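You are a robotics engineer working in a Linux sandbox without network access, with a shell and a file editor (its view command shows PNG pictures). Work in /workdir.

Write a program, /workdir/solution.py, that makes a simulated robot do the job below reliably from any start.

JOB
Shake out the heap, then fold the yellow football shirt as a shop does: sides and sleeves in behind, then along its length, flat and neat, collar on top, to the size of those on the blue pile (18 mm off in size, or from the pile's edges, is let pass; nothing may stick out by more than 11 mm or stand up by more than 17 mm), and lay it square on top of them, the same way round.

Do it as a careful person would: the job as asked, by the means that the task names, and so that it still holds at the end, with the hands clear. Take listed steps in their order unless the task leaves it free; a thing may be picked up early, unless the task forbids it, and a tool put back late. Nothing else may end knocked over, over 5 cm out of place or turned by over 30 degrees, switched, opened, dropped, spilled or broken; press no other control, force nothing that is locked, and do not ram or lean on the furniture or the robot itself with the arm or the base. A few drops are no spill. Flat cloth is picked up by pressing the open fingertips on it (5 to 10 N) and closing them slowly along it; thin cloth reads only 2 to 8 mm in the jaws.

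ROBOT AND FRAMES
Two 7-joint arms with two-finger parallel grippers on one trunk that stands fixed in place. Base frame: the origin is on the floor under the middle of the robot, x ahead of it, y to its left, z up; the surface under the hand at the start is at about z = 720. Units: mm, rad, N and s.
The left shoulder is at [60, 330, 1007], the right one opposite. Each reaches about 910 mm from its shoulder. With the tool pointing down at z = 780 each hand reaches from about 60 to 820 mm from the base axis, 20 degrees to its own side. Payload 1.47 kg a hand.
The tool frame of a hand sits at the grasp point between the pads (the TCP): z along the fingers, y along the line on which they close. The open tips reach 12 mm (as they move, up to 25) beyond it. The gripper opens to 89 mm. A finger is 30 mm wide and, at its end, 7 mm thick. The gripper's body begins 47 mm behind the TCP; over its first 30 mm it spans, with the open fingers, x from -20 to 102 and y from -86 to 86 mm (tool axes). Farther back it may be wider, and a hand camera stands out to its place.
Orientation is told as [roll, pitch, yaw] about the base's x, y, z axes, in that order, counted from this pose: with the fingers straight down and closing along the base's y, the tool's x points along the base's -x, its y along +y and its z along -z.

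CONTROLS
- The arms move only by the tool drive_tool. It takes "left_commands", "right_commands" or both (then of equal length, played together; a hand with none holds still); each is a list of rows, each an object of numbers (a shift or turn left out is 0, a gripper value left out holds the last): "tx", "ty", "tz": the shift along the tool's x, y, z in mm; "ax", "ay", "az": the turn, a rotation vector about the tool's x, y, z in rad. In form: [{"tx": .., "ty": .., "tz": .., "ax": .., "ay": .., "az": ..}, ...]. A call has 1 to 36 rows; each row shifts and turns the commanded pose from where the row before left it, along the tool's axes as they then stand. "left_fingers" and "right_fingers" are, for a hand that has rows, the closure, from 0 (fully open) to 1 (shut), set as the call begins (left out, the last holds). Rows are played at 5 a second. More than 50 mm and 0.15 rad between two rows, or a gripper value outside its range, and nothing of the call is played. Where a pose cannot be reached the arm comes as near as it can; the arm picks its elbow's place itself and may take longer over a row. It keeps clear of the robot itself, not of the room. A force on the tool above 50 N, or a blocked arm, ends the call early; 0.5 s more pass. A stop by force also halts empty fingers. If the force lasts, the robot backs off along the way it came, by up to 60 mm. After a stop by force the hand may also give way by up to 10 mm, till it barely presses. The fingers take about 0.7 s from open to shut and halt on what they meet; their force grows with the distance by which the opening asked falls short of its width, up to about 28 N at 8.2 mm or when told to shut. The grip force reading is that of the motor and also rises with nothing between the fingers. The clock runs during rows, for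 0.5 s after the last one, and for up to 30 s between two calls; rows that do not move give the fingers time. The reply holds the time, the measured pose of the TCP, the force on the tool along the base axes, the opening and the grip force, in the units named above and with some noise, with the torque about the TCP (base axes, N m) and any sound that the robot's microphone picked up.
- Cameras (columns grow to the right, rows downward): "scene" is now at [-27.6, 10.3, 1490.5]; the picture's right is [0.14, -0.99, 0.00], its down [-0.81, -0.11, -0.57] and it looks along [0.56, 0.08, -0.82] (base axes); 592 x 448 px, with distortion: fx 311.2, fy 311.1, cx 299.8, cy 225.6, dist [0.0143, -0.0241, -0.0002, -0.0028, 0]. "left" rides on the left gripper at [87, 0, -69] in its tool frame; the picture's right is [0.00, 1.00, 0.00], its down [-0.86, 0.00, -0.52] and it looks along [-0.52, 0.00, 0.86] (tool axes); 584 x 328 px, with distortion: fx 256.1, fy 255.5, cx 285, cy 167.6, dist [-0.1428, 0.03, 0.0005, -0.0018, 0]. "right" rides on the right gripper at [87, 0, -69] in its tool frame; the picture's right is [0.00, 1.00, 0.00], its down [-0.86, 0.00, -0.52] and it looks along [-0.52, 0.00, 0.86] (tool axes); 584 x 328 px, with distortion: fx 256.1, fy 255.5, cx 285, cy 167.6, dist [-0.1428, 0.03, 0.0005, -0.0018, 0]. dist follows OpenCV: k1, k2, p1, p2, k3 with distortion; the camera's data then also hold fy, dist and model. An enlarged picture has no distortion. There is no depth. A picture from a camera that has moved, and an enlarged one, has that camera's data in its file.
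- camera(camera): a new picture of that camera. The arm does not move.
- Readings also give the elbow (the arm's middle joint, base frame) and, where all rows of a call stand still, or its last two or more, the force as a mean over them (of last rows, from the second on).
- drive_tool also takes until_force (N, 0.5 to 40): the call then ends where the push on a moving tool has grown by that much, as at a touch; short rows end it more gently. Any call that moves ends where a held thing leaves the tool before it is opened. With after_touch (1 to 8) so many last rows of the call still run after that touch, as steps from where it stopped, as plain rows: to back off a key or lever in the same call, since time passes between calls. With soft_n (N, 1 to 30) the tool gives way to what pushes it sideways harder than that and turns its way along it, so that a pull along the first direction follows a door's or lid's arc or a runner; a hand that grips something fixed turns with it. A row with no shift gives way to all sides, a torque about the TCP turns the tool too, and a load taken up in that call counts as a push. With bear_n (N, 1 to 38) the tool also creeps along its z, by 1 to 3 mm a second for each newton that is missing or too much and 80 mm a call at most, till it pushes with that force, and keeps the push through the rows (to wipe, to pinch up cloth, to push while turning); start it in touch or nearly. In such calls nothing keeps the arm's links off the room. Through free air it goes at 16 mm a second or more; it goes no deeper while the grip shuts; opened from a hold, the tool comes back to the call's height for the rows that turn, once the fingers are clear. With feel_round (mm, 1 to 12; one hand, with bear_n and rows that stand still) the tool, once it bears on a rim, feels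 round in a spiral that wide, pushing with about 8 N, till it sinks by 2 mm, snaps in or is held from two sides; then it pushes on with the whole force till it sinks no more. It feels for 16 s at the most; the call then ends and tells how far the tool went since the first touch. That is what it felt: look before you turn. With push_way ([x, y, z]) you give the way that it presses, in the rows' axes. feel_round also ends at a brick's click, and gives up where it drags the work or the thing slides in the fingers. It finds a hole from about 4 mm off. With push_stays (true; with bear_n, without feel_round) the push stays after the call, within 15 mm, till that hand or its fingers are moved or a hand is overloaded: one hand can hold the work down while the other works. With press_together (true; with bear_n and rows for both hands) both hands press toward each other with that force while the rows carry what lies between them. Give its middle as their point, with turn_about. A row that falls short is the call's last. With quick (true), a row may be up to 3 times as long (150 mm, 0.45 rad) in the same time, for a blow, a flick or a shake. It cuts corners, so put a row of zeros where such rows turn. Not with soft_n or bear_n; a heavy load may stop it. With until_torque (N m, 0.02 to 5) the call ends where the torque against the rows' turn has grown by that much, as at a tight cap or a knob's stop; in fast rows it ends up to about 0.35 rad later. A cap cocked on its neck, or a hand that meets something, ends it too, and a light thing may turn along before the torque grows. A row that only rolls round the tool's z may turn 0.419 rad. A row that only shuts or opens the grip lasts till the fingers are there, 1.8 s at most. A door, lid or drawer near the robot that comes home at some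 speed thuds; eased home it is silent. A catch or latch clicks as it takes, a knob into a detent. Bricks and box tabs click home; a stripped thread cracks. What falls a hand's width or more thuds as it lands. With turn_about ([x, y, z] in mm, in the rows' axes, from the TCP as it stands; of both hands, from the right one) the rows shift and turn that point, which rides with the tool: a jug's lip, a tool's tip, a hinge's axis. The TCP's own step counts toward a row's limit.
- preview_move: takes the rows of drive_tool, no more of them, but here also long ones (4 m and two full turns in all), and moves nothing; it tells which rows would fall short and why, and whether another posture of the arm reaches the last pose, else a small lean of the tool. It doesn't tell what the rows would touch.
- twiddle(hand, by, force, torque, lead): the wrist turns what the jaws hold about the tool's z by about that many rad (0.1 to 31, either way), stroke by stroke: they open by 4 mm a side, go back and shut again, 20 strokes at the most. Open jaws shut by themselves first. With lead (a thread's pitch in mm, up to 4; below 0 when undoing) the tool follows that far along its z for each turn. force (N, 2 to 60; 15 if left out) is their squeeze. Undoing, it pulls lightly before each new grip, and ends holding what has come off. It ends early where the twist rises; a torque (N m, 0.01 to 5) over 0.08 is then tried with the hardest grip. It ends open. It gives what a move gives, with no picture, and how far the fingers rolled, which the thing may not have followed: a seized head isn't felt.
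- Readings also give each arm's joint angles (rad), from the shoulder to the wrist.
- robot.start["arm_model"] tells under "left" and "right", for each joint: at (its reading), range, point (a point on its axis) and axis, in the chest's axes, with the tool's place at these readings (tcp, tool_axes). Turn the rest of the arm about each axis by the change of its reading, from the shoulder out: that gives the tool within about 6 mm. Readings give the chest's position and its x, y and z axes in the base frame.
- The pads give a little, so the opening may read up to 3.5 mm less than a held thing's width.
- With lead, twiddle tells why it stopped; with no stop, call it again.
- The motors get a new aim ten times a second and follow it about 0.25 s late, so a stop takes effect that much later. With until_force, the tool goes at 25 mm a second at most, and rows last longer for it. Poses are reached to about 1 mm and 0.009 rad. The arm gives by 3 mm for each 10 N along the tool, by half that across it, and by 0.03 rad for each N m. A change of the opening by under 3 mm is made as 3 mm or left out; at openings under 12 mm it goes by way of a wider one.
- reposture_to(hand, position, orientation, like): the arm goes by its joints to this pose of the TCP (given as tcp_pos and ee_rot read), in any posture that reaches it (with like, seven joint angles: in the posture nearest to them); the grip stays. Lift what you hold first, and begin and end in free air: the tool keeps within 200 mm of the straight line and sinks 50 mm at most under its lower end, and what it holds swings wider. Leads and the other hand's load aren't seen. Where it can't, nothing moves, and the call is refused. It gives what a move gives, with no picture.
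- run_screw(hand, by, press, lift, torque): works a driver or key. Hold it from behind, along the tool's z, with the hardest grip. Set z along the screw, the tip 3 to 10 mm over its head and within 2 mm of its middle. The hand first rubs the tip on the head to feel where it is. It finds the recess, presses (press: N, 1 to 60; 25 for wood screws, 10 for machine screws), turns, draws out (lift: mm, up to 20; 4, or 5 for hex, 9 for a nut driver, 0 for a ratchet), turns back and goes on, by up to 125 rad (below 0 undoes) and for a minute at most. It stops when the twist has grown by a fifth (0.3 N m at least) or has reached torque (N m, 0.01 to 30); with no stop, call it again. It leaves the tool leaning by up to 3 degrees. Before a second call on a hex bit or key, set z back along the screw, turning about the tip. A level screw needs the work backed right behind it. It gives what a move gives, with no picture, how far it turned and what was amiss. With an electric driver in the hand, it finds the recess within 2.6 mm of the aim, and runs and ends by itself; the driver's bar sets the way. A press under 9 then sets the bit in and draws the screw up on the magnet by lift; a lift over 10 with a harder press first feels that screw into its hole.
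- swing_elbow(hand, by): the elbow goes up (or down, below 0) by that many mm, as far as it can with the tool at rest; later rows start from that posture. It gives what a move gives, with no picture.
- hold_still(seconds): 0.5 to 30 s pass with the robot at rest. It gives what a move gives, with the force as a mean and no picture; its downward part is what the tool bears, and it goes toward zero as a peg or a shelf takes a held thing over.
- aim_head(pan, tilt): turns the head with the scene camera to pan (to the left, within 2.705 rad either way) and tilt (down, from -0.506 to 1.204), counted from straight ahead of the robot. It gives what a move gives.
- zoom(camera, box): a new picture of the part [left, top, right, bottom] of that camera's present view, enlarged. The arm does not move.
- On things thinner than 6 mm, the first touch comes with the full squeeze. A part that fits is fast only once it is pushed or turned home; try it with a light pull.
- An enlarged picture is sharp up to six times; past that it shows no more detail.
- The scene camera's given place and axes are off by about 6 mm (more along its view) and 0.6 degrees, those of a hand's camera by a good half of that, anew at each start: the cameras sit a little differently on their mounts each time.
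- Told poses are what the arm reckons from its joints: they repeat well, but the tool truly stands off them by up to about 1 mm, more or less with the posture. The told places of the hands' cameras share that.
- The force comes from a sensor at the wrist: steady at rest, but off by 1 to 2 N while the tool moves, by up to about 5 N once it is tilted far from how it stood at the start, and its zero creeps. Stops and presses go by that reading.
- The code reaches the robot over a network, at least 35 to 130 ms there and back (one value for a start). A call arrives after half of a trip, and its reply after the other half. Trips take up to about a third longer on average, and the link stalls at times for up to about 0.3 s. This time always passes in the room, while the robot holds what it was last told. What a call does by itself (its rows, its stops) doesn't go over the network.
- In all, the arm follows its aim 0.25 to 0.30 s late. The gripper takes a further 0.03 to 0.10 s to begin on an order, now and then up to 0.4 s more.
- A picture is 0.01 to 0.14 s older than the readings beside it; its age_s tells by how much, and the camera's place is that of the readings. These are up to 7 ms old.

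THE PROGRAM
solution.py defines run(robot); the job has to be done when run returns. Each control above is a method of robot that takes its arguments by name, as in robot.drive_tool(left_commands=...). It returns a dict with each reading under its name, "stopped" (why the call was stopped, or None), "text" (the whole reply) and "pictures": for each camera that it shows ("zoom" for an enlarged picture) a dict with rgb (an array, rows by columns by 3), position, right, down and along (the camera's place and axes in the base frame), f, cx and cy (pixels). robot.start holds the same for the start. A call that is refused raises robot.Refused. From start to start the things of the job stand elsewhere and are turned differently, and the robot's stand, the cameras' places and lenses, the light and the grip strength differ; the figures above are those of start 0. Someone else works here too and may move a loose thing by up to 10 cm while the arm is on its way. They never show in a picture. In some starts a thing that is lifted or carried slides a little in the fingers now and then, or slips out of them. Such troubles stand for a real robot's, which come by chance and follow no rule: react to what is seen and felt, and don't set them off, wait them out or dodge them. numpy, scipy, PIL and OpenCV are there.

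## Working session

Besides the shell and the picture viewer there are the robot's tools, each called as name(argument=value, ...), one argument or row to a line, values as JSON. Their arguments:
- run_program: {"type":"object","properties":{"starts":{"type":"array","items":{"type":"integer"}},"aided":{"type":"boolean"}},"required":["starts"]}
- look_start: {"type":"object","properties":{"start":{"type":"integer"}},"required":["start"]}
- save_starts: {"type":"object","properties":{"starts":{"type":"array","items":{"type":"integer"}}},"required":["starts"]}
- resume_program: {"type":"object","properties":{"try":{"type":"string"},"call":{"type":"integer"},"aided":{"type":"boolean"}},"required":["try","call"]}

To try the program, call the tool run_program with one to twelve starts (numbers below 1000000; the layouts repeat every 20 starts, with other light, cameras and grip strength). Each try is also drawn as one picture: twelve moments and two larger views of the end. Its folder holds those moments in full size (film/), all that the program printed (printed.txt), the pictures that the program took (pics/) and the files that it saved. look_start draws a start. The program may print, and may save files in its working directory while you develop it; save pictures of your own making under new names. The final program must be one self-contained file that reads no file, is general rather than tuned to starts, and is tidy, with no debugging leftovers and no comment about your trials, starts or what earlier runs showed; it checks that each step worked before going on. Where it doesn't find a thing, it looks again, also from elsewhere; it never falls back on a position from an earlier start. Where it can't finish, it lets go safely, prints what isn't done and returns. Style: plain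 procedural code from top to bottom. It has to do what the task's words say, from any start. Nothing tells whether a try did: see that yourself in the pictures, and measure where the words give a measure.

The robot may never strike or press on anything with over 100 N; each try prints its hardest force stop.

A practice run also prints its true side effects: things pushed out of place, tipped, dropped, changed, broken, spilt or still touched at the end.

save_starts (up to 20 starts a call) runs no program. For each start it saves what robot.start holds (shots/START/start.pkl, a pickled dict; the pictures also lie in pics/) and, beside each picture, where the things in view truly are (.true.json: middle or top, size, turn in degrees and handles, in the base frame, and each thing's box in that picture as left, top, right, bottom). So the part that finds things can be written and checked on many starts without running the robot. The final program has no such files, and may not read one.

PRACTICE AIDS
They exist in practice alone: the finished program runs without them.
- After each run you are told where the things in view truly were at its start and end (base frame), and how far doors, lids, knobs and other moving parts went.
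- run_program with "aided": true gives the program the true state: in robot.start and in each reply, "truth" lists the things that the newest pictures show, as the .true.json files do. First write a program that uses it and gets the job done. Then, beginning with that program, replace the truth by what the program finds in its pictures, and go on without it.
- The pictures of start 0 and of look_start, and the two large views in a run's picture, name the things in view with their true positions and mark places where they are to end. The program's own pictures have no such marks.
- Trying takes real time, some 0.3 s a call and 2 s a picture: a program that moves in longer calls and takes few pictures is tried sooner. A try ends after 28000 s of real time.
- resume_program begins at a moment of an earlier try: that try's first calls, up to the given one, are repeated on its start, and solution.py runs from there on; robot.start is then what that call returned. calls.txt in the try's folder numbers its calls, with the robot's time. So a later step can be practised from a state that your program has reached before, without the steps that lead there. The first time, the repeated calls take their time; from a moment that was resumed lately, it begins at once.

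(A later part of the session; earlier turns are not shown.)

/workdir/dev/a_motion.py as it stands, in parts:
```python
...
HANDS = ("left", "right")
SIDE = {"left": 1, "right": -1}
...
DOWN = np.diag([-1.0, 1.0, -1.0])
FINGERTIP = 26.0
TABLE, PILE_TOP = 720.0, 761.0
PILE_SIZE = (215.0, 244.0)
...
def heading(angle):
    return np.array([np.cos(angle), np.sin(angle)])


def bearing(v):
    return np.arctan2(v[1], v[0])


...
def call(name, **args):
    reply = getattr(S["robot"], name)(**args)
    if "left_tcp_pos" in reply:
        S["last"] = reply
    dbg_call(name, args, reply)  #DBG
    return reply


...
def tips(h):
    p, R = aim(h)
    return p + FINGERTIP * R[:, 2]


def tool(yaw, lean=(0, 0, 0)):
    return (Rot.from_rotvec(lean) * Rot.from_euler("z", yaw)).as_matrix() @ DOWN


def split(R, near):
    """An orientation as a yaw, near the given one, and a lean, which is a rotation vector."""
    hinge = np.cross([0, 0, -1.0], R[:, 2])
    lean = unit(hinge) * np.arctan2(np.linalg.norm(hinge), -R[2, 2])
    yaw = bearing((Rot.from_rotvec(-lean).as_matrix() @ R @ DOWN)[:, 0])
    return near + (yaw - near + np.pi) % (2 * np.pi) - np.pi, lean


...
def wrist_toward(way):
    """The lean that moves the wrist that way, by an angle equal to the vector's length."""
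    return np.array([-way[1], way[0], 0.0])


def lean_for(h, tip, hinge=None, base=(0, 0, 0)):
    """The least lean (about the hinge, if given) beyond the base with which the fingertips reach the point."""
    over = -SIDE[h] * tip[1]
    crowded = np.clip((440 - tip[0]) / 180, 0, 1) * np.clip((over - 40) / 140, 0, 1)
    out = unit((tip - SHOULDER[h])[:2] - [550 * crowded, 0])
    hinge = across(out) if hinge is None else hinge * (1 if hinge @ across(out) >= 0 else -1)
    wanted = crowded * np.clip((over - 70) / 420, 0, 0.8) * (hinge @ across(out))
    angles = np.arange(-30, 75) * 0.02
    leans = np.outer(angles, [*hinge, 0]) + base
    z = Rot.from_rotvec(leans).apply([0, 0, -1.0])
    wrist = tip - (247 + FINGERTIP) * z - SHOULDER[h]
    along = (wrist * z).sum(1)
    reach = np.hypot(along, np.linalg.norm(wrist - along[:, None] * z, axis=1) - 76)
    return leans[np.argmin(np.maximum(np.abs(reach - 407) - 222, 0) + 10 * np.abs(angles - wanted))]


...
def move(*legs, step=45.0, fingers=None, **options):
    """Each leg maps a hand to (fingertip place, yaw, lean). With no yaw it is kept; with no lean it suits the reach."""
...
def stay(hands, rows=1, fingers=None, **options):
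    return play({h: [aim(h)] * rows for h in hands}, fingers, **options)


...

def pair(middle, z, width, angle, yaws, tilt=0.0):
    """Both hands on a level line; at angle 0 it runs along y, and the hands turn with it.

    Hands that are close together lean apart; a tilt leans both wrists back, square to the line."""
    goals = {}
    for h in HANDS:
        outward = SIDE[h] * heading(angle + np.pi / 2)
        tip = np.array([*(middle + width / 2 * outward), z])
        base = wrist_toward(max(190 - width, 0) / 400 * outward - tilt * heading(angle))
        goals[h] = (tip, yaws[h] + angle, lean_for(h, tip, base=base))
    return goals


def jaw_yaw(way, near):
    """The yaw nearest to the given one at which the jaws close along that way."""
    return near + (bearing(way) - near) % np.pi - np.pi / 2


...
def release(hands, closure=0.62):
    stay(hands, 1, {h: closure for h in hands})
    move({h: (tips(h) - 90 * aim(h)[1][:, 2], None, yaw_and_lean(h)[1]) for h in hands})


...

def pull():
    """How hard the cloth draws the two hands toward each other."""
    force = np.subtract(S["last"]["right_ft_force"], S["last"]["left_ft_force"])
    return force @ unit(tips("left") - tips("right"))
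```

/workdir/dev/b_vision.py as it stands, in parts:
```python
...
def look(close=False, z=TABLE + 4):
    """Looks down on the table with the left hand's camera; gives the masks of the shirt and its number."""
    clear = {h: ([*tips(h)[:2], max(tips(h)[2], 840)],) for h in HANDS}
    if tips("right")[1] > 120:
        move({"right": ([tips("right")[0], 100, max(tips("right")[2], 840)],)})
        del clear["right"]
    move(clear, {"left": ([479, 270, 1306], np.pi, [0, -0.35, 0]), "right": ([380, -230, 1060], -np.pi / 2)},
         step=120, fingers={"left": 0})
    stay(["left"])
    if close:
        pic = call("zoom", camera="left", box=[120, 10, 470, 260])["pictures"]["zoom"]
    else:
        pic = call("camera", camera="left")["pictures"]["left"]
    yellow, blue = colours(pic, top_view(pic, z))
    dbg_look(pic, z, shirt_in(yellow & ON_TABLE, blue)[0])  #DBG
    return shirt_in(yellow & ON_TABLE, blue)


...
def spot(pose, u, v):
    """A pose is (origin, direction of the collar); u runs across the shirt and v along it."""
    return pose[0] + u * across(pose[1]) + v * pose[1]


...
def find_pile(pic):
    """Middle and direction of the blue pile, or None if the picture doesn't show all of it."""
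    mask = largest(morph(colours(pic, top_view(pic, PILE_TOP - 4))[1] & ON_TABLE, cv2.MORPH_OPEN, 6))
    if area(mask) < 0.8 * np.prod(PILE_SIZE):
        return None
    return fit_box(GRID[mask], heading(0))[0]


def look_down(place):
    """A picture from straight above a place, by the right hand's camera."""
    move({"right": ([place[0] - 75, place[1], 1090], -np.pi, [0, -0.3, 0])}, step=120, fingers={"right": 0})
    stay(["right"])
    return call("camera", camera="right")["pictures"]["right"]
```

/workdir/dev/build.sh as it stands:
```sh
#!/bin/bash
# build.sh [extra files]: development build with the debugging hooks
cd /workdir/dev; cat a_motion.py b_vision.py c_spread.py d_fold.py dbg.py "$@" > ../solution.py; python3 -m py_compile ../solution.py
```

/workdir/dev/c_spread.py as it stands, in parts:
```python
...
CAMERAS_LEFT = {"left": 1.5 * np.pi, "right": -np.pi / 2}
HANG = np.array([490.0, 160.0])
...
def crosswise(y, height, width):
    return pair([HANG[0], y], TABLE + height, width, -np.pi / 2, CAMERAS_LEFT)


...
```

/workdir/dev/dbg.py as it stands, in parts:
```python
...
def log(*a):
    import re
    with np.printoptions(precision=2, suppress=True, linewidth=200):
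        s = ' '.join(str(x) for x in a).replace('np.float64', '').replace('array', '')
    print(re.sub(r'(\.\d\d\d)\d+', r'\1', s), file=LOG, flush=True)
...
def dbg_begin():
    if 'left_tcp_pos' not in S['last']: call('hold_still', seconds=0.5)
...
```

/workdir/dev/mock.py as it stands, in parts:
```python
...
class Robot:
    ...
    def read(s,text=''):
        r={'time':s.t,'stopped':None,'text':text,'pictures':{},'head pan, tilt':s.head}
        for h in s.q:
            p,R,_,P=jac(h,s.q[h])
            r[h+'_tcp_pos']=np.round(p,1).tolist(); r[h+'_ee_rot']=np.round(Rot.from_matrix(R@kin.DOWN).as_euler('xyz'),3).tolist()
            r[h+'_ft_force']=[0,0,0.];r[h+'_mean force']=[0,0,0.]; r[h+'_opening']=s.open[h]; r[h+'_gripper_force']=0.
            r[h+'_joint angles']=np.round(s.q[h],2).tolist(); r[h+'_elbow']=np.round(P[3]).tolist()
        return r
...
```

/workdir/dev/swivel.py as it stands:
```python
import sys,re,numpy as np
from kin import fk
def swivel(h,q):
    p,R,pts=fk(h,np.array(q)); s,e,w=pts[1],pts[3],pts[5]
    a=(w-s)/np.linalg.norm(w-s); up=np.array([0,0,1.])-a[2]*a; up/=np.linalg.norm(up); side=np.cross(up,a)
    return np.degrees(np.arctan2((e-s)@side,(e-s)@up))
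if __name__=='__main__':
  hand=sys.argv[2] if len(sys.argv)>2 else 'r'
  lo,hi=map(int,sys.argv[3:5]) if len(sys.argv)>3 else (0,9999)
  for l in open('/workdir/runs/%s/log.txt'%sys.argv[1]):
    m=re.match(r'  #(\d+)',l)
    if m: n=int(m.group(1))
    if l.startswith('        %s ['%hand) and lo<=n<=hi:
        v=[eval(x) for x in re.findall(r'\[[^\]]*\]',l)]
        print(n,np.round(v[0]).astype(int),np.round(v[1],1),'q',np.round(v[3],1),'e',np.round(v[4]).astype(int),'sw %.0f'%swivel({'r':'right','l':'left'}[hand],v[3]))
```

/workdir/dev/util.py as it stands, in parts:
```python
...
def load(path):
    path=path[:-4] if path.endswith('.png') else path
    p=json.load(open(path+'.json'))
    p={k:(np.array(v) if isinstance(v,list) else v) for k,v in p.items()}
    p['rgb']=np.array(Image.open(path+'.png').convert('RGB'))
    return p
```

```bash
cd /workdir/dev; python3 swivel.py 040_start4 r 1 115 | awk 'NR%2==0' | cut -c1-150
```

```text
14 [ 380 -230 1086] [ 0.   0.  -1.6] q [ 0.2 -0.5  0.1  2.2  0.   1.5 -1.3] e [ -29 -345 1291] sw 3
18 [498 223 757] [-0.   0.  -1.7] q [ 0.7  1.1  0.3  0.9 -0.3  1.1 -0.4] e [ 260 -124 1086] sw -16
20 [499 224 748] [ 0.   0.  -1.7] q [ 0.7  1.1  0.3  0.9 -0.3  1.1 -0.4] e [ 261 -124 1083] sw -16
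22 [ 490  -10 1192] [ 0.   0.  -1.6] q [ 0.4  0.4  0.4  0.9 -0.1  1.9 -0.9] e [ 195 -251 1260] sw -11
24 [ 491  -30 1192] [-0.  -0.  -1.6] q [ 0.4  0.3  0.4  0.9 -0.1  1.9 -0.9] e [ 189 -260 1266] sw -10
26 [ 491  -50 1192] [-0.  -0.  -1.6] q [ 0.3  0.3  0.4  1.  -0.1  1.8 -0.9] e [ 177 -271 1274] sw -8
28 [ 490  -70 1194] [-0.  -0.  -1.6] q [ 0.3  0.2  0.3  1.1 -0.1  1.8 -1. ] e [ 167 -281 1281] sw -6
30 [ 491  -89 1193] [-0.  -0.  -1.6] q [ 0.2  0.2  0.3  1.2 -0.1  1.8 -1. ] e [ 156 -289 1286] sw -5
32 [ 491  -83 1191] [-0.  -0.  -1.6] q [ 0.2  0.2  0.3  1.1 -0.1  1.8 -1. ] e [ 159 -287 1284] sw -6
34 [678  -4 761] [-0.  -0.  -1.6] q [ 0.4  1.1  0.3  0.9 -0.3  1.1 -1. ] e [ 323 -218 1091] sw -14
36 [ 380 -228 1085] [-0.  -0.  -1.6] q [ 0.  -0.5  0.2  2.2  0.1  1.5 -1.4] e [ -32 -321 1290] sw 9
40 [552  50 750] [ 0.  -0.  -2.6] q [ 0.4  0.8  0.4  1.5 -0.4  0.9  0.3] e [ 285 -222 1168] sw -15
42 [553  50 748] [ 0.   0.  -2.6] q [ 0.4  0.8  0.4  1.5 -0.4  0.8  0.3] e [ 286 -222 1168] sw -15
44 [ 492  -56 1192] [-0.  -0.  -1.6] q [ 0.1  0.3  0.6  1.  -0.2  1.9 -0.9] e [ 184 -283 1273] sw -14
46 [ 492  -74 1192] [-0.  -0.  -1.6] q [ 0.1  0.2  0.6  1.1 -0.1  1.8 -0.9] e [ 172 -292 1280] sw -11
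48 [ 492  -73 1193] [-0.  -0.  -1.6] q [ 0.1  0.3  0.6  1.1 -0.1  1.8 -0.9] e [ 173 -291 1279] sw -12
50 [678  10 761] [ 0.   0.  -1.6] q [ 0.3  1.2  0.5  0.9 -0.5  1.1 -0.9] e [ 329 -227 1082] sw -24
52 [676   9 850] [ 0.   0.  -1.6] q [ 0.3  1.   0.5  0.9 -0.4  1.3 -0.9] e [ 318 -227 1113] sw -24
56 [568  -1 805] [-0.  -0.  -2.1] q [ 0.1  0.7  0.6  1.6 -0.5  1.  -0.2] e [ 284 -275 1195] sw -21
58 [568  -2 746] [-0.   0.  -2.1] q [ 0.1  0.8  0.5  1.6 -0.5  0.8 -0.2] e [ 300 -268 1171] sw -22
60 [567  -3 764] [-0.  -0.  -2.1] q [ 0.1  0.8  0.5  1.6 -0.5  0.9 -0.2] e [ 294 -270 1181] sw -21
62 [ 490  -81 1192] [-0.  -0.  -1.6] q [-0.1  0.2  0.8  1.1 -0.2  1.8 -0.9] e [ 170 -301 1282] sw -14
64 [ 490 -101 1192] [-0.  -0.  -1.6] q [-0.1  0.2  0.7  1.2 -0.1  1.8 -1. ] e [ 157 -306 1287] sw -11
66 [ 490 -108 1192] [-0.  -0.  -1.6] q [-0.1  0.2  0.7  1.2 -0.1  1.8 -1. ] e [ 153 -308 1289] sw -10
68 [ 489 -101 1193] [-0.  -0.  -1.6] q [-0.2  0.2  0.8  1.2 -0.1  1.8 -1. ] e [ 158 -309 1287] sw -12
70 [678 -20 761] [-0.  -0.  -1.6] q [ 0.2  1.1  0.6  1.  -0.6  1.1 -0.9] e [ 336 -256 1092] sw -30
72 [ 378 -230 1083] [ 0.  -0.  -1.6] q [-0.5 -0.6  0.6  2.2  0.3  1.5 -1.6] e [ -44 -245 1273] sw 29
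76 [672   4 750] [-0.  -0.  -1.6] q [ 0.2  1.2  0.6  0.9 -0.6  1.2 -0.8] e [ 336 -242 1075] sw -33
78 [674   4 746] [ 0.   0.  -1.6] q [ 0.2  1.2  0.6  0.9 -0.6  1.2 -0.8] e [ 336 -241 1073] sw -32
80 [ 493  -74 1190] [-0.  -0.  -1.6] q [-0.1  0.3  0.9  1.1 -0.2  1.8 -0.9] e [ 182 -304 1277] sw -19
82 [ 492  -94 1191] [-0.  -0.  -1.6] q [-0.2  0.2  0.9  1.2 -0.2  1.8 -0.9] e [ 168 -310 1284] sw -15
84 [ 491 -108 1192] [-0.  -0.  -1.6] q [-0.2  0.2  0.9  1.2 -0.2  1.8 -1. ] e [ 159 -313 1287] sw -13
86 [ 492 -101 1190] [-0.  -0.  -1.6] q [-0.2  0.2  0.9  1.2 -0.2  1.8 -1. ] e [ 164 -313 1286] sw -14
88 [678 -20 759] [-0.   0.  -1.6] q [ 0.1  1.2  0.7  1.  -0.7  1.2 -0.8] e [ 339 -260 1085] sw -34
90 [ 380 -228 1082] [ 0.   0.  -1.6] q [-0.5 -0.6  0.6  2.2  0.3  1.5 -1.6] e [ -42 -233 1269] sw 32
94 [506 161 749] [ 0.  -0.   2.9] q [-1.7 -1.3  2.1  1.2  1.1  1.2  0.6] e [ 152  -55 1074] sw 55
96 [507 163 747] [-0.  -0.   2.9] q [-1.7 -1.3  2.1  1.2  1.1  1.2  0.6] e [ 153  -55 1073] sw 55
98 [ 489  -19 1192] [ 0.   0.  -1.6] q [-1.9 -0.5  2.   1.   0.5  1.9 -1.2] e [ 151 -192 1254] sw 36
100 [ 490  -38 1193] [ 0.  -0.  -1.6] q [-1.9 -0.5  2.   1.   0.5  1.9 -1.2] e [ 149 -197 1258] sw 35
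102 [ 489  -58 1192] [ 0.  -0.  -1.6] q [-1.8 -0.4  2.   1.1  0.4  1.9 -1.2] e [ 139 -207 1266] sw 32
104 [ 489  -78 1192] [-0.  -0.  -1.6] q [-1.7 -0.4  1.9  1.1  0.4  1.9 -1.3] e [ 130 -218 1274] sw 29
106 [ 490  -86 1192] [ 0.  -0.  -1.6] q [-1.7 -0.4  1.9  1.2  0.3  1.8 -1.3] e [ 128 -222 1276] sw 28
108 [ 489  -79 1192] [-0.  -0.  -1.6] q [-1.7 -0.4  1.9  1.1  0.4  1.9 -1.3] e [ 131 -217 1273] sw 29
110 [678   0 761] [-0.  -0.  -1.6] q [-2.3 -1.2  2.4  0.9  0.7  1.2 -1.3] e [ 284 -143 1068] sw 40
112 [ 382 -224 1080] [ 0.   0.  -1.6] q [-1.7  0.8  2.4  2.2 -0.5  1.6 -0.8] e [  64 -504 1248] sw -44
```

```bash
cd /workdir/dev; python3 judge.py 040_start17; cat judge.py; tail -n 30 ../runs/040_start17/log.txt | grep -i truth | tail -n 2; for r in ../runs/040_*; do grep -h "^        r " $r/log.txt | python3 -c "
import sys,re
m=[(eval(re.findall(r'\[[^\]]*\]',l)[4])[1]) for l in sys.stdin]
print('$r',min(m),sum(x<-400 for x in m),len(m))"; done
```

```text
040_start17  208 x 251  turn 2.1 | L -0 R -8 near +23 far -17 | out L 3 R 2 n 4  z med 786 top 802 true 804 | pile est off u -4 v -0 1.6
"""Height map and footprint of the packet on the pile, from the pictures in end.pkl."""
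import sys, glob, pickle
exec(open('/workdir/dev/a_motion.py').read()); exec(open('/workdir/dev/b_vision.py').read())
from PIL import Image
def judge(d):
    pile, blue, truth, pics = pickle.load(open(d + '/end.pkl', 'rb'))
    if blue is not None:
        yaw = np.radians(blue['yaw']); a = heading((yaw + np.pi / 2 + np.pi / 2) % np.pi - np.pi / 2)
        tp = (np.array(blue['centre'][:2]), a)
    else: tp = pile
    V, U = np.meshgrid(np.arange(170, -170, -1.0), np.arange(-160, 160, 1.0), indexing='ij')
    XY = pile[0] + U[..., None] * across(pile[1]) + V[..., None] * pile[1]
    zs = np.arange(745, 836, 1.5); score = []; views = []
    def yellow(v): return (v[..., 2] < 0.26 * (v[..., 0] + v[..., 1])) & (v[..., 0] > 12)
    for z in zs:
        ims = [sample(p, np.dstack([XY, np.full(U.shape, z)])) for p in pics]
        hp = []
        for im in ims:
            g = np.log(im[..., :2].sum(-1) + 8); g = g - cv2.GaussianBlur(g, (0, 0), 3.0)
            hp.append(g / np.sqrt(cv2.GaussianBlur(g * g, (0, 0), 4) + 1e-6))
        score.append(cv2.GaussianBlur(sum(hp[i] * hp[j] for i in range(len(hp)) for j in range(i)), (0, 0), 5))
        views.append(ims)
    k = np.argmax(score, 0); H = ndimage.median_filter(zs[k], 7)
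    # footprint: what is yellow in every view at some height between the pile's top and the packet's
    foot = np.zeros(U.shape, bool)
    for z, ims in zip(zs, views):
        if 765 <= z <= 782: foot |= np.all([yellow(im) | (im.sum(-1) == 0) for im in ims], 0) & yellow(ims[0])
    foot = largest(ndimage.binary_opening(foot, iterations=2))
    inner = ndimage.binary_erosion(foot, iterations=9)
    if inner.sum() < 5000: print(d, 'no packet'); return np.zeros((340, 640, 3), np.uint8)
    core = ndimage.binary_erosion(foot, iterations=14)
    idx = ndimage.distance_transform_edt(~core, return_distances=False, return_indices=True)
    He = np.maximum(cv2.GaussianBlur(H[tuple(idx)], (0, 0), 6) - 10, 763)
    ims = [sample(p, np.dstack([XY, He])) for p in pics]
    foot = largest(ndimage.binary_opening(np.all([yellow(im) | (im.sum(-1) == 0) for im in ims], 0) & yellow(ims[0]), iterations=2))
    inner = ndimage.binary_erosion(foot, iterations=7)
    u, v = U[foot], V[foot]
    med = np.median(H[inner]); top = np.percentile(H[inner], 99.7)
    L = np.array([(U[i][foot[i]].min(), U[i][foot[i]].max()) for i in range(len(U)) if foot[i].any() and abs(V[i, 0]) < 90])
    E = np.array([(V[:, j][foot[:, j]].min(), V[:, j][foot[:, j]].max()) for j in range(U.shape[1]) if foot[:, j].any() and abs(U[0, j]) < 85])
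    (c, a), w, l = fit_box(np.column_stack([v, -u]), heading(0))
    off = local(tp, pile[0]); 
    text = ['%s  %.0f x %.0f  turn %.1f' % (d.split('/')[-1], np.ptp(u) + 1, np.ptp(v) + 1, np.degrees(bearing(a))),
            'L %+.0f R %+.0f near %+.0f far %+.0f' % (-u.min() - 107.5, u.max() - 107.5, -v.min() - 122, v.max() - 122),
            'out L %.0f R %.0f n %.0f  z med %.0f top %.0f%s' % (np.median(L[:, 0]) - u.min(), u.max() - np.median(L[:, 1]), np.median(E[:, 0]) - v.min(), med, top, ' true %.0f' % truth['top_z'] if truth else ''),
            'pile est off u %.0f v %.0f %.1f' % (*off, np.degrees(bearing(pile[1]) - bearing(tp[1])))]
    print(' | '.join(text))
    im = ims[0]; im = np.clip(im * 200 / np.percentile(im[..., 0], 90), 0, 255).astype(np.uint8).copy()
    hm = cv2.applyColorMap(np.clip((H - 765) * 5, 0, 255).astype(np.uint8), cv2.COLORMAP_JET)[..., ::-1].copy(); hm[~foot] = 0
    for q in (im, hm): cv2.rectangle(q, (160 - 107, 170 - 122), (160 + 107, 170 + 122), (255, 255, 255) if q is hm else (0, 0, 255), 1)
    out = np.hstack([im, hm])
    cv2.putText(out, text[0], (3, 14), 0, 0.5, (255, 0, 0), 1); cv2.putText(out, text[1], (325, 14), 0, 0.5, (255, 255, 255), 1); cv2.putText(out, text[2], (325, 334), 0, 0.42, (255, 255, 255), 1)
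    return out
outs = [judge(d) for a in sys.argv[1:] for d in sorted(glob.glob('/workdir/runs/' + a + '*')) if glob.glob(d + '/end.pkl')]
while len(outs) % 3 and len(outs) > 3: outs.append(outs[0] * 0)
Image.fromarray(np.vstack([np.hstack(outs[i:i + 3]) for i in range(0, len(outs), 3)])).save('/tmp/s.png')
        truth [[483.0, -143.0, 767.0], [516.0, -213.0, 766.0], [379.0, -216.0, 771.0], [438.0, -260.0, 787.0]] neck [510.0, -167.0, 764.0] open 0.27 top 804.0
        truth [[483.0, -143.0, 767.0], [516.0, -213.0, 766.0], [379.0, -216.0, 771.0], [438.0, -260.0, 787.0]] neck [510.0, -167.0, 764.0] open 0.27 top 804.0
../runs/040_start1 -497.9 12 261
../runs/040_start13 -495.1 3 267
../runs/040_start14 -533.0 5 269
../runs/040_start17 -441.1 3 178
../runs/040_start3 -500.1 11 266
../runs/040_start4 -531.1 12 273
../runs/040_start5 -457.0 2 154
../runs/040_start9 -443.0 6 226
```

View /tmp/s.png

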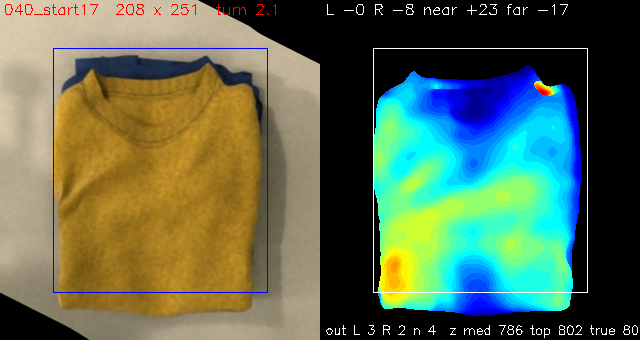

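```bash
cd /workdir/dev; grep -n "for v, z, tilt" ../runs/038_start0/solution.py | cut -c1-220; grep -h "^packet\|^pile\|^shut" ../runs/038_start0/log.txt; python3 judge.py 038; tail -n 42 ../runs/040_start17/log.txt | head -n 24 | cut -c1-200; python3 - <<'E'
import json,glob
for s in range(20):
    f=glob.glob(f'/workdir/shots/{s}/pics/*scene*.true.json')
    t=json.load(open(f[0]))
    t=t if isinstance(t,list) else t.get('things',t)
    if s==0: print([x['name'] for x in t])
    b=[x for x in t if 'blue' in x['name'] and x['centre'][2]>745][0]
    o=[(x['name'][:10],x.get('centre')) for x in t if 'blue' not in x['name'] and 'yellow' not in x['name']]
    print(s,b['centre'],round((b['yaw']+180)%180-90),o[:4])
E
```

```text
690:             for v, z, tilt in ((105, 978, 0), (60, 961, 0), (10, 933, 0.1), (-33, 895, 0.2), (-68, 848, 0.35), (-91, 805, 0.5), (-100, 778, 0.5))]
shut [2.4, 2.8] [([741.18, 380.65, 721.2 ]), ([657.66,  38.62, 722.63])] [([0., 0., 0.]), ([0.1, 0. , 0. ])]
shut [1.5, 2.4] [([242.66, 349.28, 729.27]), ([339.  ,  31.33, 721.9 ])] [([-0.6 , -0.01, -0.  ]), ([0., 0., 0.])]
shut [5.6, 5.2] [([569.22,  28.77, 723.16]), ([422.01,  26.7 , 723.07])] [([0.1 , 0.11, 0.  ]), ([ 0.1, -0.1,  0. ])]
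packet (([479.4 , 356.33]), ([-0.05,  1.  ])) 217.193 240.714
shut [8.4, 8.0] [([554.17, 262.14, 727.23]), ([415.08, 255.17, 727.91])] [([0.09, 0.13, 0.  ]), ([ 0.11, -0.14,  0.  ])]
038_start0  225 x 261  turn -3.5 | L +6 R +2 near +12 far +4 | out L 5 R 5 n 5  z med 792 top 806 true 805 | pile est off u 0 v 0 -0.0
  #214 t=386.9 r=2502 drive_tool {'left_fingers': 0.6, 'right_fingers': 0.6, 'left_commands': 1, 'right_commands': 1} 
        l [307.4, -188.7, 802.3] [0.382, -0.278, -1.16] F [-0.5, -0.1, 0.7] o 35.5 q [2.196, 0.836, -1.021, 2.023, 0.55, 0.478, 2.983] e [-42.2, 112.9, 1183.2]
        r [370.9, -326.0, 803.9] [0.381, 0.159, -1.081] F [0.4, -0.2, -0.8] o 35.5 q [-0.023, -0.271, -0.031, 2.923, 0.96, 0.387, -2.967] e [32.2, -331.1, 1303.0]
  #215 t=387.9 r=2511 drive_tool {'left_commands': 2, 'right_commands': 2} 
        l [276.8, -182.2, 855.9] [0.382, -0.275, -1.162] F [-0.2, -0.1, 0.1] o 35.5 q [2.382, 0.735, -1.182, 2.073, 0.438, 0.585, 3.067] e [-59.8, 149.0, 1211.0]
        r [347.6, -353.5, 886.3] [0.384, 0.155, -1.08] F [0.6, -0.1, -1.0] o 35.5 q [-0.281, -0.677, -0.021, 2.937, 0.529, 0.78, -2.69] e [-78.0, -291.1, 1267.9]
        TEXT 215 ["left hand out of reach, approached as far as the arm can: row 2 (row 2: the arm would meet the robot's body; short by 25.0 mm and 0.0 rad)"]
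  #216 t=390.2 r=2519 drive_tool {'left_commands': 9, 'quick': True} 
        l [400.2, 249.2, 1027.4] [0.002, 0.0, 3.138] F [-0.4, -0.4, 0.2] o 35.5 q [2.552, 0.579, -2.492, 2.276, 0.347, 1.358, -0.101] e [-26.1, 233.9, 1275.0]
  #217 t=392.4 r=2521 drive_tool {'right_fingers': 0.0, 'right_commands': 8, 'quick': True} 
        r [350.7, -209.7, 1114.6] [0.003, 0.3, 3.14] F [0.3, -0.5, -1.1] o 88.8 q [-0.766, -1.148, 0.607, 2.292, 0.66, 1.578, -0.286] e [-98.9, -135.0, 1165.9]
  #218 t=393.1 r=2522 drive_tool {'right_commands': 1} 
        r [350.9, -209.6, 1114.7] [0.0, 0.3, 3.14] F [0.2, -0.3, -0.8] o 88.8 q [-0.766, -1.147, 0.606, 2.292, 0.661, 1.578, -0.288] e [-99.0, -136.0, 1167.0]
  #219 camera {'camera': 'right'}
        truth [[483.0, -143.0, 767.0], [516.0, -213.0, 766.0], [379.0, -216.0, 771.0], [438.0, -260.0, 787.0]] neck [510.0, -167.0, 764.0] open 0.27 top 804.0
  #220 camera {'camera': 'right'}
        truth [[483.0, -143.0, 767.0], [516.0, -213.0, 766.0], [379.0, -216.0, 771.0], [438.0, -260.0, 787.0]] neck [510.0, -167.0, 764.0] open 0.27 top 804.0
  #221 zoom {'camera': 'right', 'box': [109, 0, 460, 197]}
        truth [[483.0, -143.0, 767.0], [516.0, -213.0, 766.0], [379.0, -216.0, 771.0], [438.0, -260.0, 787.0]] neck [510.0, -167.0, 764.0] open 0.27 top 804.0
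  #222 t=394.2 r=2525 drive_tool {'right_commands': 1, 'quick': True} 
        r [351.1, -139.5, 1114.0] [0.003, 0.298, 3.138] F [0.2, 0.0, -1.3] o 88.8 q [-0.756, -1.168, 0.721, 2.196, 0.74, 1.611, -0.143] e [-100.9, -130.8, 1158.1]
  #223 t=394.9 r=2526 drive_tool {'right_commands': 1} 
        r [351.1, -139.8, 1114.2] [0.0, 0.3, 3.14] F [0.1, -0.2, -1.1] o 88.8 q [-0.754, -1.166, 0.717, 2.197, 0.742, 1.611, -0.145] e [-101.0, -130.9, 1159.1]
  #224 camera {'camera': 'right'}
['yellow football shirt', 'folded blue shirt', 'folded blue shirt']
0 [477.0, -218.0, 751.0] -25 []
1 [509.0, -215.0, 751.0] -3 []
2 [458.0, -218.0, 751.0] -9 []
3 [458.0, -282.0, 751.0] -28 []
4 [462.0, -209.0, 751.0] 25 []
5 [530.0, -375.0, 751.0] 2 []
6 [490.0, -333.0, 751.0] -17 []
7 [478.0, -322.0, 751.0] -17 []
8 [549.0, -232.0, 751.0] 10 []
9 [602.0, -393.0, 751.0] 4 []
10 [485.0, -308.0, 751.0] 7 []
11 [471.0, -205.0, 751.0] 16 []
12 [566.0, -215.0, 751.0] 1 []
13 [560.0, -340.0, 751.0] -15 [('leaflet', [869.0, 410.0, 853.0])]
14 [484.0, -279.0, 751.0] 26 []
15 [446.0, -213.0, 751.0] -1 []
16 [474.0, -233.0, 751.0] 11 []
17 [436.0, -213.0, 751.0] 25 []
18 [454.0, -230.0, 751.0] -5 []
19 [548.0, -313.0, 751.0] -5 []
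```

```bash
cd /workdir/dev; for s in 1 13 14 17 3 4 5 9; do python3 swivel.py 040_start$s r | python3 -c "
import sys,re
L=sys.stdin.read().split('\n')[:-1]
last=None
for i,l in enumerate(L):
    e=[int(x) for x in re.search(r'e \[(.*?)\]',l).group(1).split()]
    p=re.search(r'\[(.*?)\]',l).group(1).split()
    park=abs(int(p[0])-380)<30 and abs(int(p[1])+230)<30
    if e[1]<-400 and not park: print('$s',l)
    if abs(int(p[0])-220)<25 and abs(int(p[2])-1143)<8: print('$s turn',L[i-1].split('q')[1],'->',l.split('q')[1], '->', L[i+1].split('q')[1])
"; done | cut -c1-230
```

```text
14 turn  [-0.2  0.2  0.9  1.2 -0.2  1.8 -1. ] e [ 159 -312 1287] sw -13 ->  [-0.6 -1.   0.8  1.9  0.7  2.   0.3] e [-115 -179 1195] sw 79 ->  [-1.  -1.1  2.   1.9  1.6  1.2  0.3] e [ -45  -78 1127] sw 54
14 turn  [-1.6 -0.5  1.6  1.2  0.5  1.9 -1.4] e [ 121 -199 1267] sw 41 ->  [-0.7 -1.1  0.8  1.9  0.8  2.1  0.2] e [-108 -148 1173] sw 89 ->  [-1.  -1.1  1.9  1.9  1.6  1.2  0.3] e [ -51  -79 1123] sw 56
14 turn  [-1.7 -0.5  1.7  1.2  0.5  1.9 -1.4] e [ 127 -203 1268] sw 39 ->  [-1.5 -1.6  0.3  1.7  1.1  2.8 -0.4] e [  46  -37 1059] sw 151 ->  [-1.4 -2.   0.5  2.1  2.   2.8  0.3] e [ 38 -45 923] sw 152
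14 295 [ 220  -37 1144] [ 0.  -0.  -3.1] q [-1.5  0.5  2.7  1.9 -0.2  1.7  1.3] e [  90 -425 1288] sw -20
14 turn  [-1.7 -0.3  1.9  1.2  0.3  1.8 -1.3] e [ 126 -230 1279] sw 26 ->  [-1.5  0.5  2.7  1.9 -0.2  1.7  1.3] e [  90 -425 1288] sw -20 ->  [-1.4 -0.7  2.6  1.9  1.1  0.7  0.4] e [  56 -113 1211] sw 19
14 300 [ 357 -168 1046] [-0.   0.  -1.8] q [-1.3  1.   2.3  2.2 -0.7  1.6 -0.1] e [ 150 -533 1206] sw -61
17 turn  [-0.3  0.2  1.   1.2 -0.2  1.8 -1. ] e [ 154 -318 1289] sw -13 ->  [-0.6 -1.1  0.7  1.9  0.7  2.1  0.2] e [-119 -163 1177] sw 87 ->  [-1.  -1.1  2.   1.9  1.6  1.2  0.3] e [ -54  -85 1133] sw 54
4 279 [ 228  -42 1143] [ 0.  -0.  -3.1] q [-1.5  0.5  2.7  2.  -0.2  1.7  1.2] e [  84 -426 1288] sw -19
4 turn  [-2.1 -0.2  2.4  1.2  0.1  1.8 -1.2] e [ 135 -264 1287] sw 10 ->  [-1.5  0.5  2.7  2.  -0.2  1.7  1.2] e [  84 -426 1288] sw -19 ->  [-1.4 -0.7  2.6  1.9  1.1  0.7  0.4] e [  55 -112 1209] sw 19
4 284 [ 355 -162 1035] [-0.   0.  -1.9] q [-1.3  0.9  2.3  2.2 -0.7  1.6 -0.1] e [ 151 -531 1206] sw -60
5 turn  [ 0.1  0.1  0.4  1.2 -0.1  1.8 -1.1] e [ 144 -300 1291] sw -5 ->  [-0.2 -0.8  0.7  1.9  0.5  1.8  0.5] e [-104 -267 1247] sw 52 ->  [-1.1 -0.9  2.2  1.9  1.4  1.   0.3] e [ -14  -92 1169] sw 40
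5 turn  [-0.4  0.2  1.   1.2 -0.2  1.8 -1. ] e [ 162 -320 1286] sw -16 ->  [-0.6 -1.1  0.8  1.9  0.7  2.1  0.2] e [-112 -159 1180] sw 86 ->  [-1.  -1.1  2.   1.9  1.6  1.2  0.3] e [ -49  -80 1126] sw 55
5 180 [ 632 -450 1059] [-0.   0.1 -1.5] q [-0.6  0.5  0.6  1.2 -0.1  1.5 -1.7] e [ 217 -411 1247] sw -16
5 184 [ 632 -449 1060] [ 0.   0.1 -1.5] q [-0.9  0.6  1.1  1.2 -0.5  1.6 -1.6] e [ 215 -457 1227] sw -38
9 turn  [ 0.2  0.1  0.3  1.2 -0.   1.8 -1.1] e [ 147 -296 1290] sw -4 ->  [-0.  -0.7  0.7  1.9  0.4  1.8  0.6] e [ -89 -289 1262] sw 43 ->  [-1.2 -0.8  2.3  1.9  1.3  0.9  0.3] e [  15 -100 1190] sw 31
9 turn  [-0.2  0.2  0.9  1.2 -0.2  1.8 -1. ] e [ 159 -313 1287] sw -13 ->  [-0.6 -1.   0.8  1.9  0.7  2.   0.2] e [-113 -179 1196] sw 79 ->  [-1.  -1.1  2.   1.9  1.6  1.2  0.3] e [ -50  -79 1124] sw 56
9 turn  [ 0.   0.2  0.6  1.2 -0.1  1.8 -1. ] e [ 152 -302 1289] sw -7 ->  [-0.3 -0.8  0.8  1.9  0.6  1.9  0.4] e [-113 -233 1229] sw 62 ->  [-1.  -1.   2.   1.9  1.5  1.1  0.3] e [ -42  -84 1139] sw 51
```

```bash
cd /workdir/dev; cp c_spread.py old/c_spread_v2.py; cp d_fold.py old/d_fold_v2.py; cp a_motion.py old/a_motion_v2.py; cp b_vision.py old/b_vision_v2.py
python3 - <<'E'
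import re
s=open('a_motion.py').read()
old=s[s.index('def pair('):s.index('def jaw_yaw')]
new='''def pair(middle, z, width, angle, yaws, tilt=0.0):
    """Both hands on a level line; at angle 0 it runs along y, and the hands turn with it.

    Hands that are close together lean apart, and both lean away from the wall; a tilt leans both wrists back."""
    outward = {h: SIDE[h] * heading(angle + np.pi / 2) for h in HANDS}
    places = {h: np.array([*(middle + width / 2 * outward[h]), z]) for h in HANDS}
    ways = {h: max(190 - width, 0) / 400 * outward[h] - tilt * heading(angle) for h in HANDS}
    off_wall = [0, max((WRIST_LIMIT - places["right"][1]) / HAND_LENGTH - ways["right"][1], 0)]
    return {h: (places[h], yaws[h] + angle, lean_for(h, places[h], base=wrist_toward(ways[h] + off_wall))) for h in HANDS}


'''
s=s.replace(old,new)
s=s.replace('FINGERTIP = 26.0\n','FINGERTIP, HAND_LENGTH = 26.0, 273.0\nWRIST_LIMIT = -440.0\n').replace('(247 + FINGERTIP)','HAND_LENGTH')
s=s.replace('''def pull():''','''def park(hands=("right", "left")):
    """Takes the hands up and out of the way, with the elbows upright; from there the left camera sees the table."""
    if any(tips(h)[2] < 835 for h in HANDS):
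        move({h: ([*tips(h)[:2], max(tips(h)[2], 840)],) for h in HANDS})
    for h in hands:
        place, yaw, lean, joints = PARKED[h]
        R = tool(yaw, lean)
        pose = {"position": list(place - FINGERTIP * R[:, 2]), "orientation": list(Rot.from_matrix(R @ DOWN).as_euler("xyz"))}
        for _ in range(2):
            try:
                call("reposture_to", hand=h, like=joints, **pose)
                S["aim"].pop(h, None)
                break
            except S["robot"].Refused as why:
                log('REFUSED', why)  #DBG
                move({h: ((tips(h) + place) / 2, yaw)}, step=110)
        else:
            move({h: (place, yaw, lean)}, step=110)


def pull():''')
s=s.replace('''S = {}
''','''# Where each hand waits: fingertip place, yaw, lean and the arm's joint angles.
PARKED = {"left": (np.array([479, 270, 1306]), np.pi, [0, -0.35, 0], [0.2, -0.2, 0, 1.26, -0.08, 1.72, 0.18]),
          "right": (np.array([380, -230, 1060]), -np.pi / 2, [0, 0, 0], [0.3, -0.49, 0, 2.15, 0, 1.47, -1.3])}
S = {}
''')
open('a_motion.py','w').write(s)
s=open('b_vision.py').read()
old=s[s.index('    clear = {h:'):s.index('    if close:')]
s=s.replace(old,'''    park()
    stay(["left"], 2, {"left": 0})
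''')
open('b_vision.py','w').write(s)
E
cat > e41.py <<'E'
def run(robot):
    S.update(robot=robot, last=robot.start, aim={})
    dbg_begin(); S['bad'] = -1000
    park()
    pile = find_pile(look_down([520, -290])); log('pile', pile)
    park()
    # the crosswise lay
    move(pair(HANG, 1170, 540, 0, CAMERAS_LEFT), step=110)
    width = 540
    move(*[pair(HANG - [0, 200 * k], 1170 - 50 * k, width, -np.pi / 2 * k, CAMERAS_LEFT) for k in (0.25, 0.5, 0.75, 1)], step=40)
    move(*(crosswise(y, height, width) for y, height in ((-40, 350), (215, 165), (245, 150), (200, 60))), step=60)
    log('park after crosswise'); park()
    move(pair([495, 420], 900, 150, -np.pi / 2, CAMERAS_LEFT), step=110)
    log('park after half fold'); park()
    for mode in (0, 1):
        log('lay', mode)
        width, start, end = 140, -np.pi / 2, bearing(pile[1])
        here, there = np.array([495, 345.]), spot(pile, 0, 123)
        move(pair([495, 240], 900, width, start, CAMERAS_LEFT), step=110, fingers={h: 1 for h in HANDS})
        move(pair(here, 1030, width, start, CAMERAS_LEFT))
        move(*[pair(here + (there - here) * k, 1030, width, start + (end - start) * k, CAMERAS_LEFT) for k in np.linspace(0, 1, 7)[1:]])
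        lower = [pair(spot(pile, 0, v + 18), z + 8, width, end, CAMERAS_LEFT, tilt)
             for v, z, tilt in ((105, 978, 0), (60, 961, 0), (10, 933, 0.1), (-33, 895, 0.2), (-68, 848, 0.35), (-88, 805, 0.5), (-94, 778, 0.5))]
        if mode: move(*lower, step=28)
        else:
            for leg in lower: move(leg, step=28)
        release(HANDS, 0.6)
        park()
E
./build.sh e41.py
```

```text
(no output)
```

run_program(
  starts=[5,9,17,3,13,6,14,15],
  aided=true,
)

```text
start 5: the program ran to its end; ended at 99 s after 38 calls; force stops 0; side effects: none; picture: runs/041_start5/film.png
truly, at the start (base frame, mm): yellow football shirt middle [469.0, 70.0, 755.0], its own corners (two of the hem, then the upper outer ends) [[388.0, 74.0, 722.0], [464.0, 93.0, 721.0], [486.0, -28.0, 721.0], [408.0, 143.0, 723.0]], the middle of its top edge [560.0, 17.0, 721.0], 17% lying open; folded blue shirt middle [530.0, -375.0, 751.0], turned -88.0 degrees; folded blue shirt middle [528.0, -382.0, 730.0], turned -91.0 degrees
truly, at the end (base frame, mm): yellow football shirt middle [469.0, 70.0, 755.0], its own corners (two of the hem, then the upper outer ends) [[388.0, 74.0, 722.0], [464.0, 93.0, 721.0], [486.0, -28.0, 721.0], [408.0, 143.0, 723.0]], the middle of its top edge [560.0, 17.0, 721.0], 17% lying open; folded blue shirt middle [530.0, -375.0, 751.0], turned -88.0 degrees; folded blue shirt middle [528.0, -382.0, 730.0], turned -91.0 degrees

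start 9: the program crashed; ended at 37 s after 16 calls; force stops 0; side effects: none; picture: runs/041_start9/film.png
truly, at the start (base frame, mm): yellow football shirt middle [469.0, 70.0, 755.0], its own corners (two of the hem, then the upper outer ends) [[388.0, 74.0, 722.0], [464.0, 93.0, 721.0], [486.0, -28.0, 721.0], [408.0, 143.0, 723.0]], the middle of its top edge [560.0, 17.0, 721.0], 17% lying open; folded blue shirt middle [602.0, -393.0, 751.0], turned -86.0 degrees
truly, at the end (base frame, mm): yellow football shirt middle [469.0, 70.0, 755.0], its own corners (two of the hem, then the upper outer ends) [[388.0, 74.0, 722.0], [464.0, 93.0, 721.0], [486.0, -28.0, 721.0], [408.0, 143.0, 723.0]], the middle of its top edge [560.0, 17.0, 721.0], 17% lying open; folded blue shirt middle [602.0, -393.0, 751.0], turned -86.0 degrees
Traceback (most recent call last):
  File "solution.py", line 836, in run
    width, start, end = 140, -np.pi / 2, bearing(pile[1])
                                                 ~~~~^^^
TypeError: 'NoneType' object is not subscriptable

start 17: the program ran to its end; ended at 90 s after 38 calls; force stops 0; side effects: none; picture: runs/041_start17/film.png
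truly, at the start (base frame, mm): yellow football shirt middle [451.0, 50.0, 755.0], its own corners (two of the hem, then the upper outer ends) [[532.0, 45.0, 722.0], [456.0, 27.0, 721.0], [434.0, 148.0, 721.0], [512.0, -23.0, 723.0]], the middle of its top edge [360.0, 103.0, 721.0], 17% lying open; folded blue shirt middle [436.0, -213.0, 751.0], turned -65.0 degrees; folded blue shirt middle [438.0, -221.0, 730.0], turned -67.0 degrees
truly, at the end (base frame, mm): yellow football shirt middle [451.0, 50.0, 755.0], its own corners (two of the hem, then the upper outer ends) [[532.0, 45.0, 722.0], [456.0, 27.0, 721.0], [434.0, 148.0, 721.0], [512.0, -23.0, 723.0]], the middle of its top edge [360.0, 103.0, 721.0], 17% lying open; folded blue shirt middle [436.0, -213.0, 751.0], turned -65.0 degrees; folded blue shirt middle [438.0, -221.0, 730.0], turned -67.0 degrees

start 3: the program ran to its end; ended at 87 s after 38 calls; force stops 0; side effects: none; picture: runs/041_start3/film.png
truly, at the start (base frame, mm): yellow football shirt middle [469.0, 70.0, 755.0], its own corners (two of the hem, then the upper outer ends) [[388.0, 74.0, 722.0], [464.0, 93.0, 721.0], [486.0, -28.0, 721.0], [408.0, 143.0, 723.0]], the middle of its top edge [560.0, 17.0, 721.0], 17% lying open; folded blue shirt middle [458.0, -282.0, 751.0], turned -118.0 degrees; folded blue shirt middle [453.0, -283.0, 730.0], turned -121.0 degrees
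truly, at the end (base frame, mm): yellow football shirt middle [469.0, 70.0, 755.0], its own corners (two of the hem, then the upper outer ends) [[388.0, 74.0, 722.0], [464.0, 93.0, 721.0], [486.0, -28.0, 721.0], [408.0, 143.0, 723.0]], the middle of its top edge [560.0, 17.0, 721.0], 17% lying open; folded blue shirt middle [458.0, -282.0, 751.0], turned -118.0 degrees; folded blue shirt middle [453.0, -283.0, 730.0], turned -121.0 degrees

start 13: the program ran to its end; ended at 97 s after 46 calls; force stops 0; side effects: none; picture: runs/041_start13/film.png
truly, at the start (base frame, mm): yellow football shirt middle [469.0, 70.0, 755.0], its own corners (two of the hem, then the upper outer ends) [[388.0, 74.0, 722.0], [464.0, 93.0, 721.0], [486.0, -28.0, 721.0], [408.0, 143.0, 723.0]], the middle of its top edge [560.0, 17.0, 721.0], 17% lying open; leaflet middle [869.0, 410.0, 853.0], turned -90.0 degrees; folded blue shirt middle [560.0, -340.0, 751.0], turned -105.0 degrees
truly, at the end (base frame, mm): yellow football shirt middle [469.0, 70.0, 755.0], its own corners (two of the hem, then the upper outer ends) [[388.0, 74.0, 722.0], [464.0, 93.0, 721.0], [486.0, -28.0, 721.0], [408.0, 143.0, 723.0]], the middle of its top edge [560.0, 17.0, 721.0], 17% lying open; folded blue shirt middle [560.0, -340.0, 751.0], turned -105.0 degrees; folded blue shirt middle [556.0, -350.0, 730.0], turned -108.0 degrees

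start 6: the program ran to its end; ended at 91 s after 39 calls; force stops 0; side effects: none; picture: runs/041_start6/film.png
truly, at the start (base frame, mm): yellow football shirt middle [469.0, 70.0, 755.0], its own corners (two of the hem, then the upper outer ends) [[388.0, 74.0, 722.0], [464.0, 93.0, 721.0], [486.0, -28.0, 721.0], [408.0, 143.0, 723.0]], the middle of its top edge [560.0, 17.0, 721.0], 17% lying open; folded blue shirt middle [490.0, -333.0, 751.0], turned -107.0 degrees; folded blue shirt middle [486.0, -342.0, 730.0], turned -109.0 degrees
truly, at the end (base frame, mm): yellow football shirt middle [469.0, 70.0, 755.0], its own corners (two of the hem, then the upper outer ends) [[388.0, 74.0, 722.0], [464.0, 93.0, 721.0], [486.0, -28.0, 721.0], [408.0, 143.0, 723.0]], the middle of its top edge [560.0, 17.0, 721.0], 17% lying open; folded blue shirt middle [490.0, -333.0, 751.0], turned -107.0 degrees; folded blue shirt middle [486.0, -342.0, 730.0], turned -109.0 degrees

start 14: the program ran to its end; ended at 92 s after 38 calls; force stops 0; side effects: none; picture: runs/041_start14/film.png
truly, at the start (base frame, mm): yellow football shirt middle [451.0, 50.0, 755.0], its own corners (two of the hem, then the upper outer ends) [[532.0, 45.0, 722.0], [456.0, 27.0, 721.0], [434.0, 148.0, 721.0], [512.0, -23.0, 723.0]], the middle of its top edge [360.0, 103.0, 721.0], 17% lying open; folded blue shirt middle [484.0, -279.0, 751.0], turned -64.0 degrees; folded blue shirt middle [487.0, -286.0, 730.0], turned -66.0 degrees
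truly, at the end (base frame, mm): yellow football shirt middle [451.0, 50.0, 755.0], its own corners (two of the hem, then the upper outer ends) [[532.0, 45.0, 722.0], [456.0, 27.0, 721.0], [434.0, 148.0, 721.0], [512.0, -23.0, 723.0]], the middle of its top edge [360.0, 103.0, 721.0], 17% lying open; folded blue shirt middle [484.0, -279.0, 751.0], turned -64.0 degrees; folded blue shirt middle [487.0, -286.0, 730.0], turned -66.0 degrees

start 15: the program ran to its end; ended at 92 s after 38 calls; force stops 0; side effects: none; picture: runs/041_start15/film.png
truly, at the start (base frame, mm): yellow football shirt middle [451.0, 50.0, 755.0], its own corners (two of the hem, then the upper outer ends) [[532.0, 45.0, 722.0], [456.0, 27.0, 721.0], [434.0, 148.0, 721.0], [512.0, -23.0, 723.0]], the middle of its top edge [360.0, 103.0, 721.0], 17% lying open; folded blue shirt middle [446.0, -213.0, 751.0], turned -91.0 degrees; folded blue shirt middle [444.0, -222.0, 730.0], turned -93.0 degrees
truly, at the end (base frame, mm): yellow football shirt middle [451.0, 50.0, 755.0], its own corners (two of the hem, then the upper outer ends) [[532.0, 45.0, 722.0], [456.0, 27.0, 721.0], [434.0, 148.0, 721.0], [512.0, -23.0, 723.0]], the middle of its top edge [360.0, 103.0, 721.0], 17% lying open; folded blue shirt middle [446.0, -213.0, 751.0], turned -91.0 degrees; folded blue shirt middle [444.0, -222.0, 730.0], turned -93.0 degrees
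```

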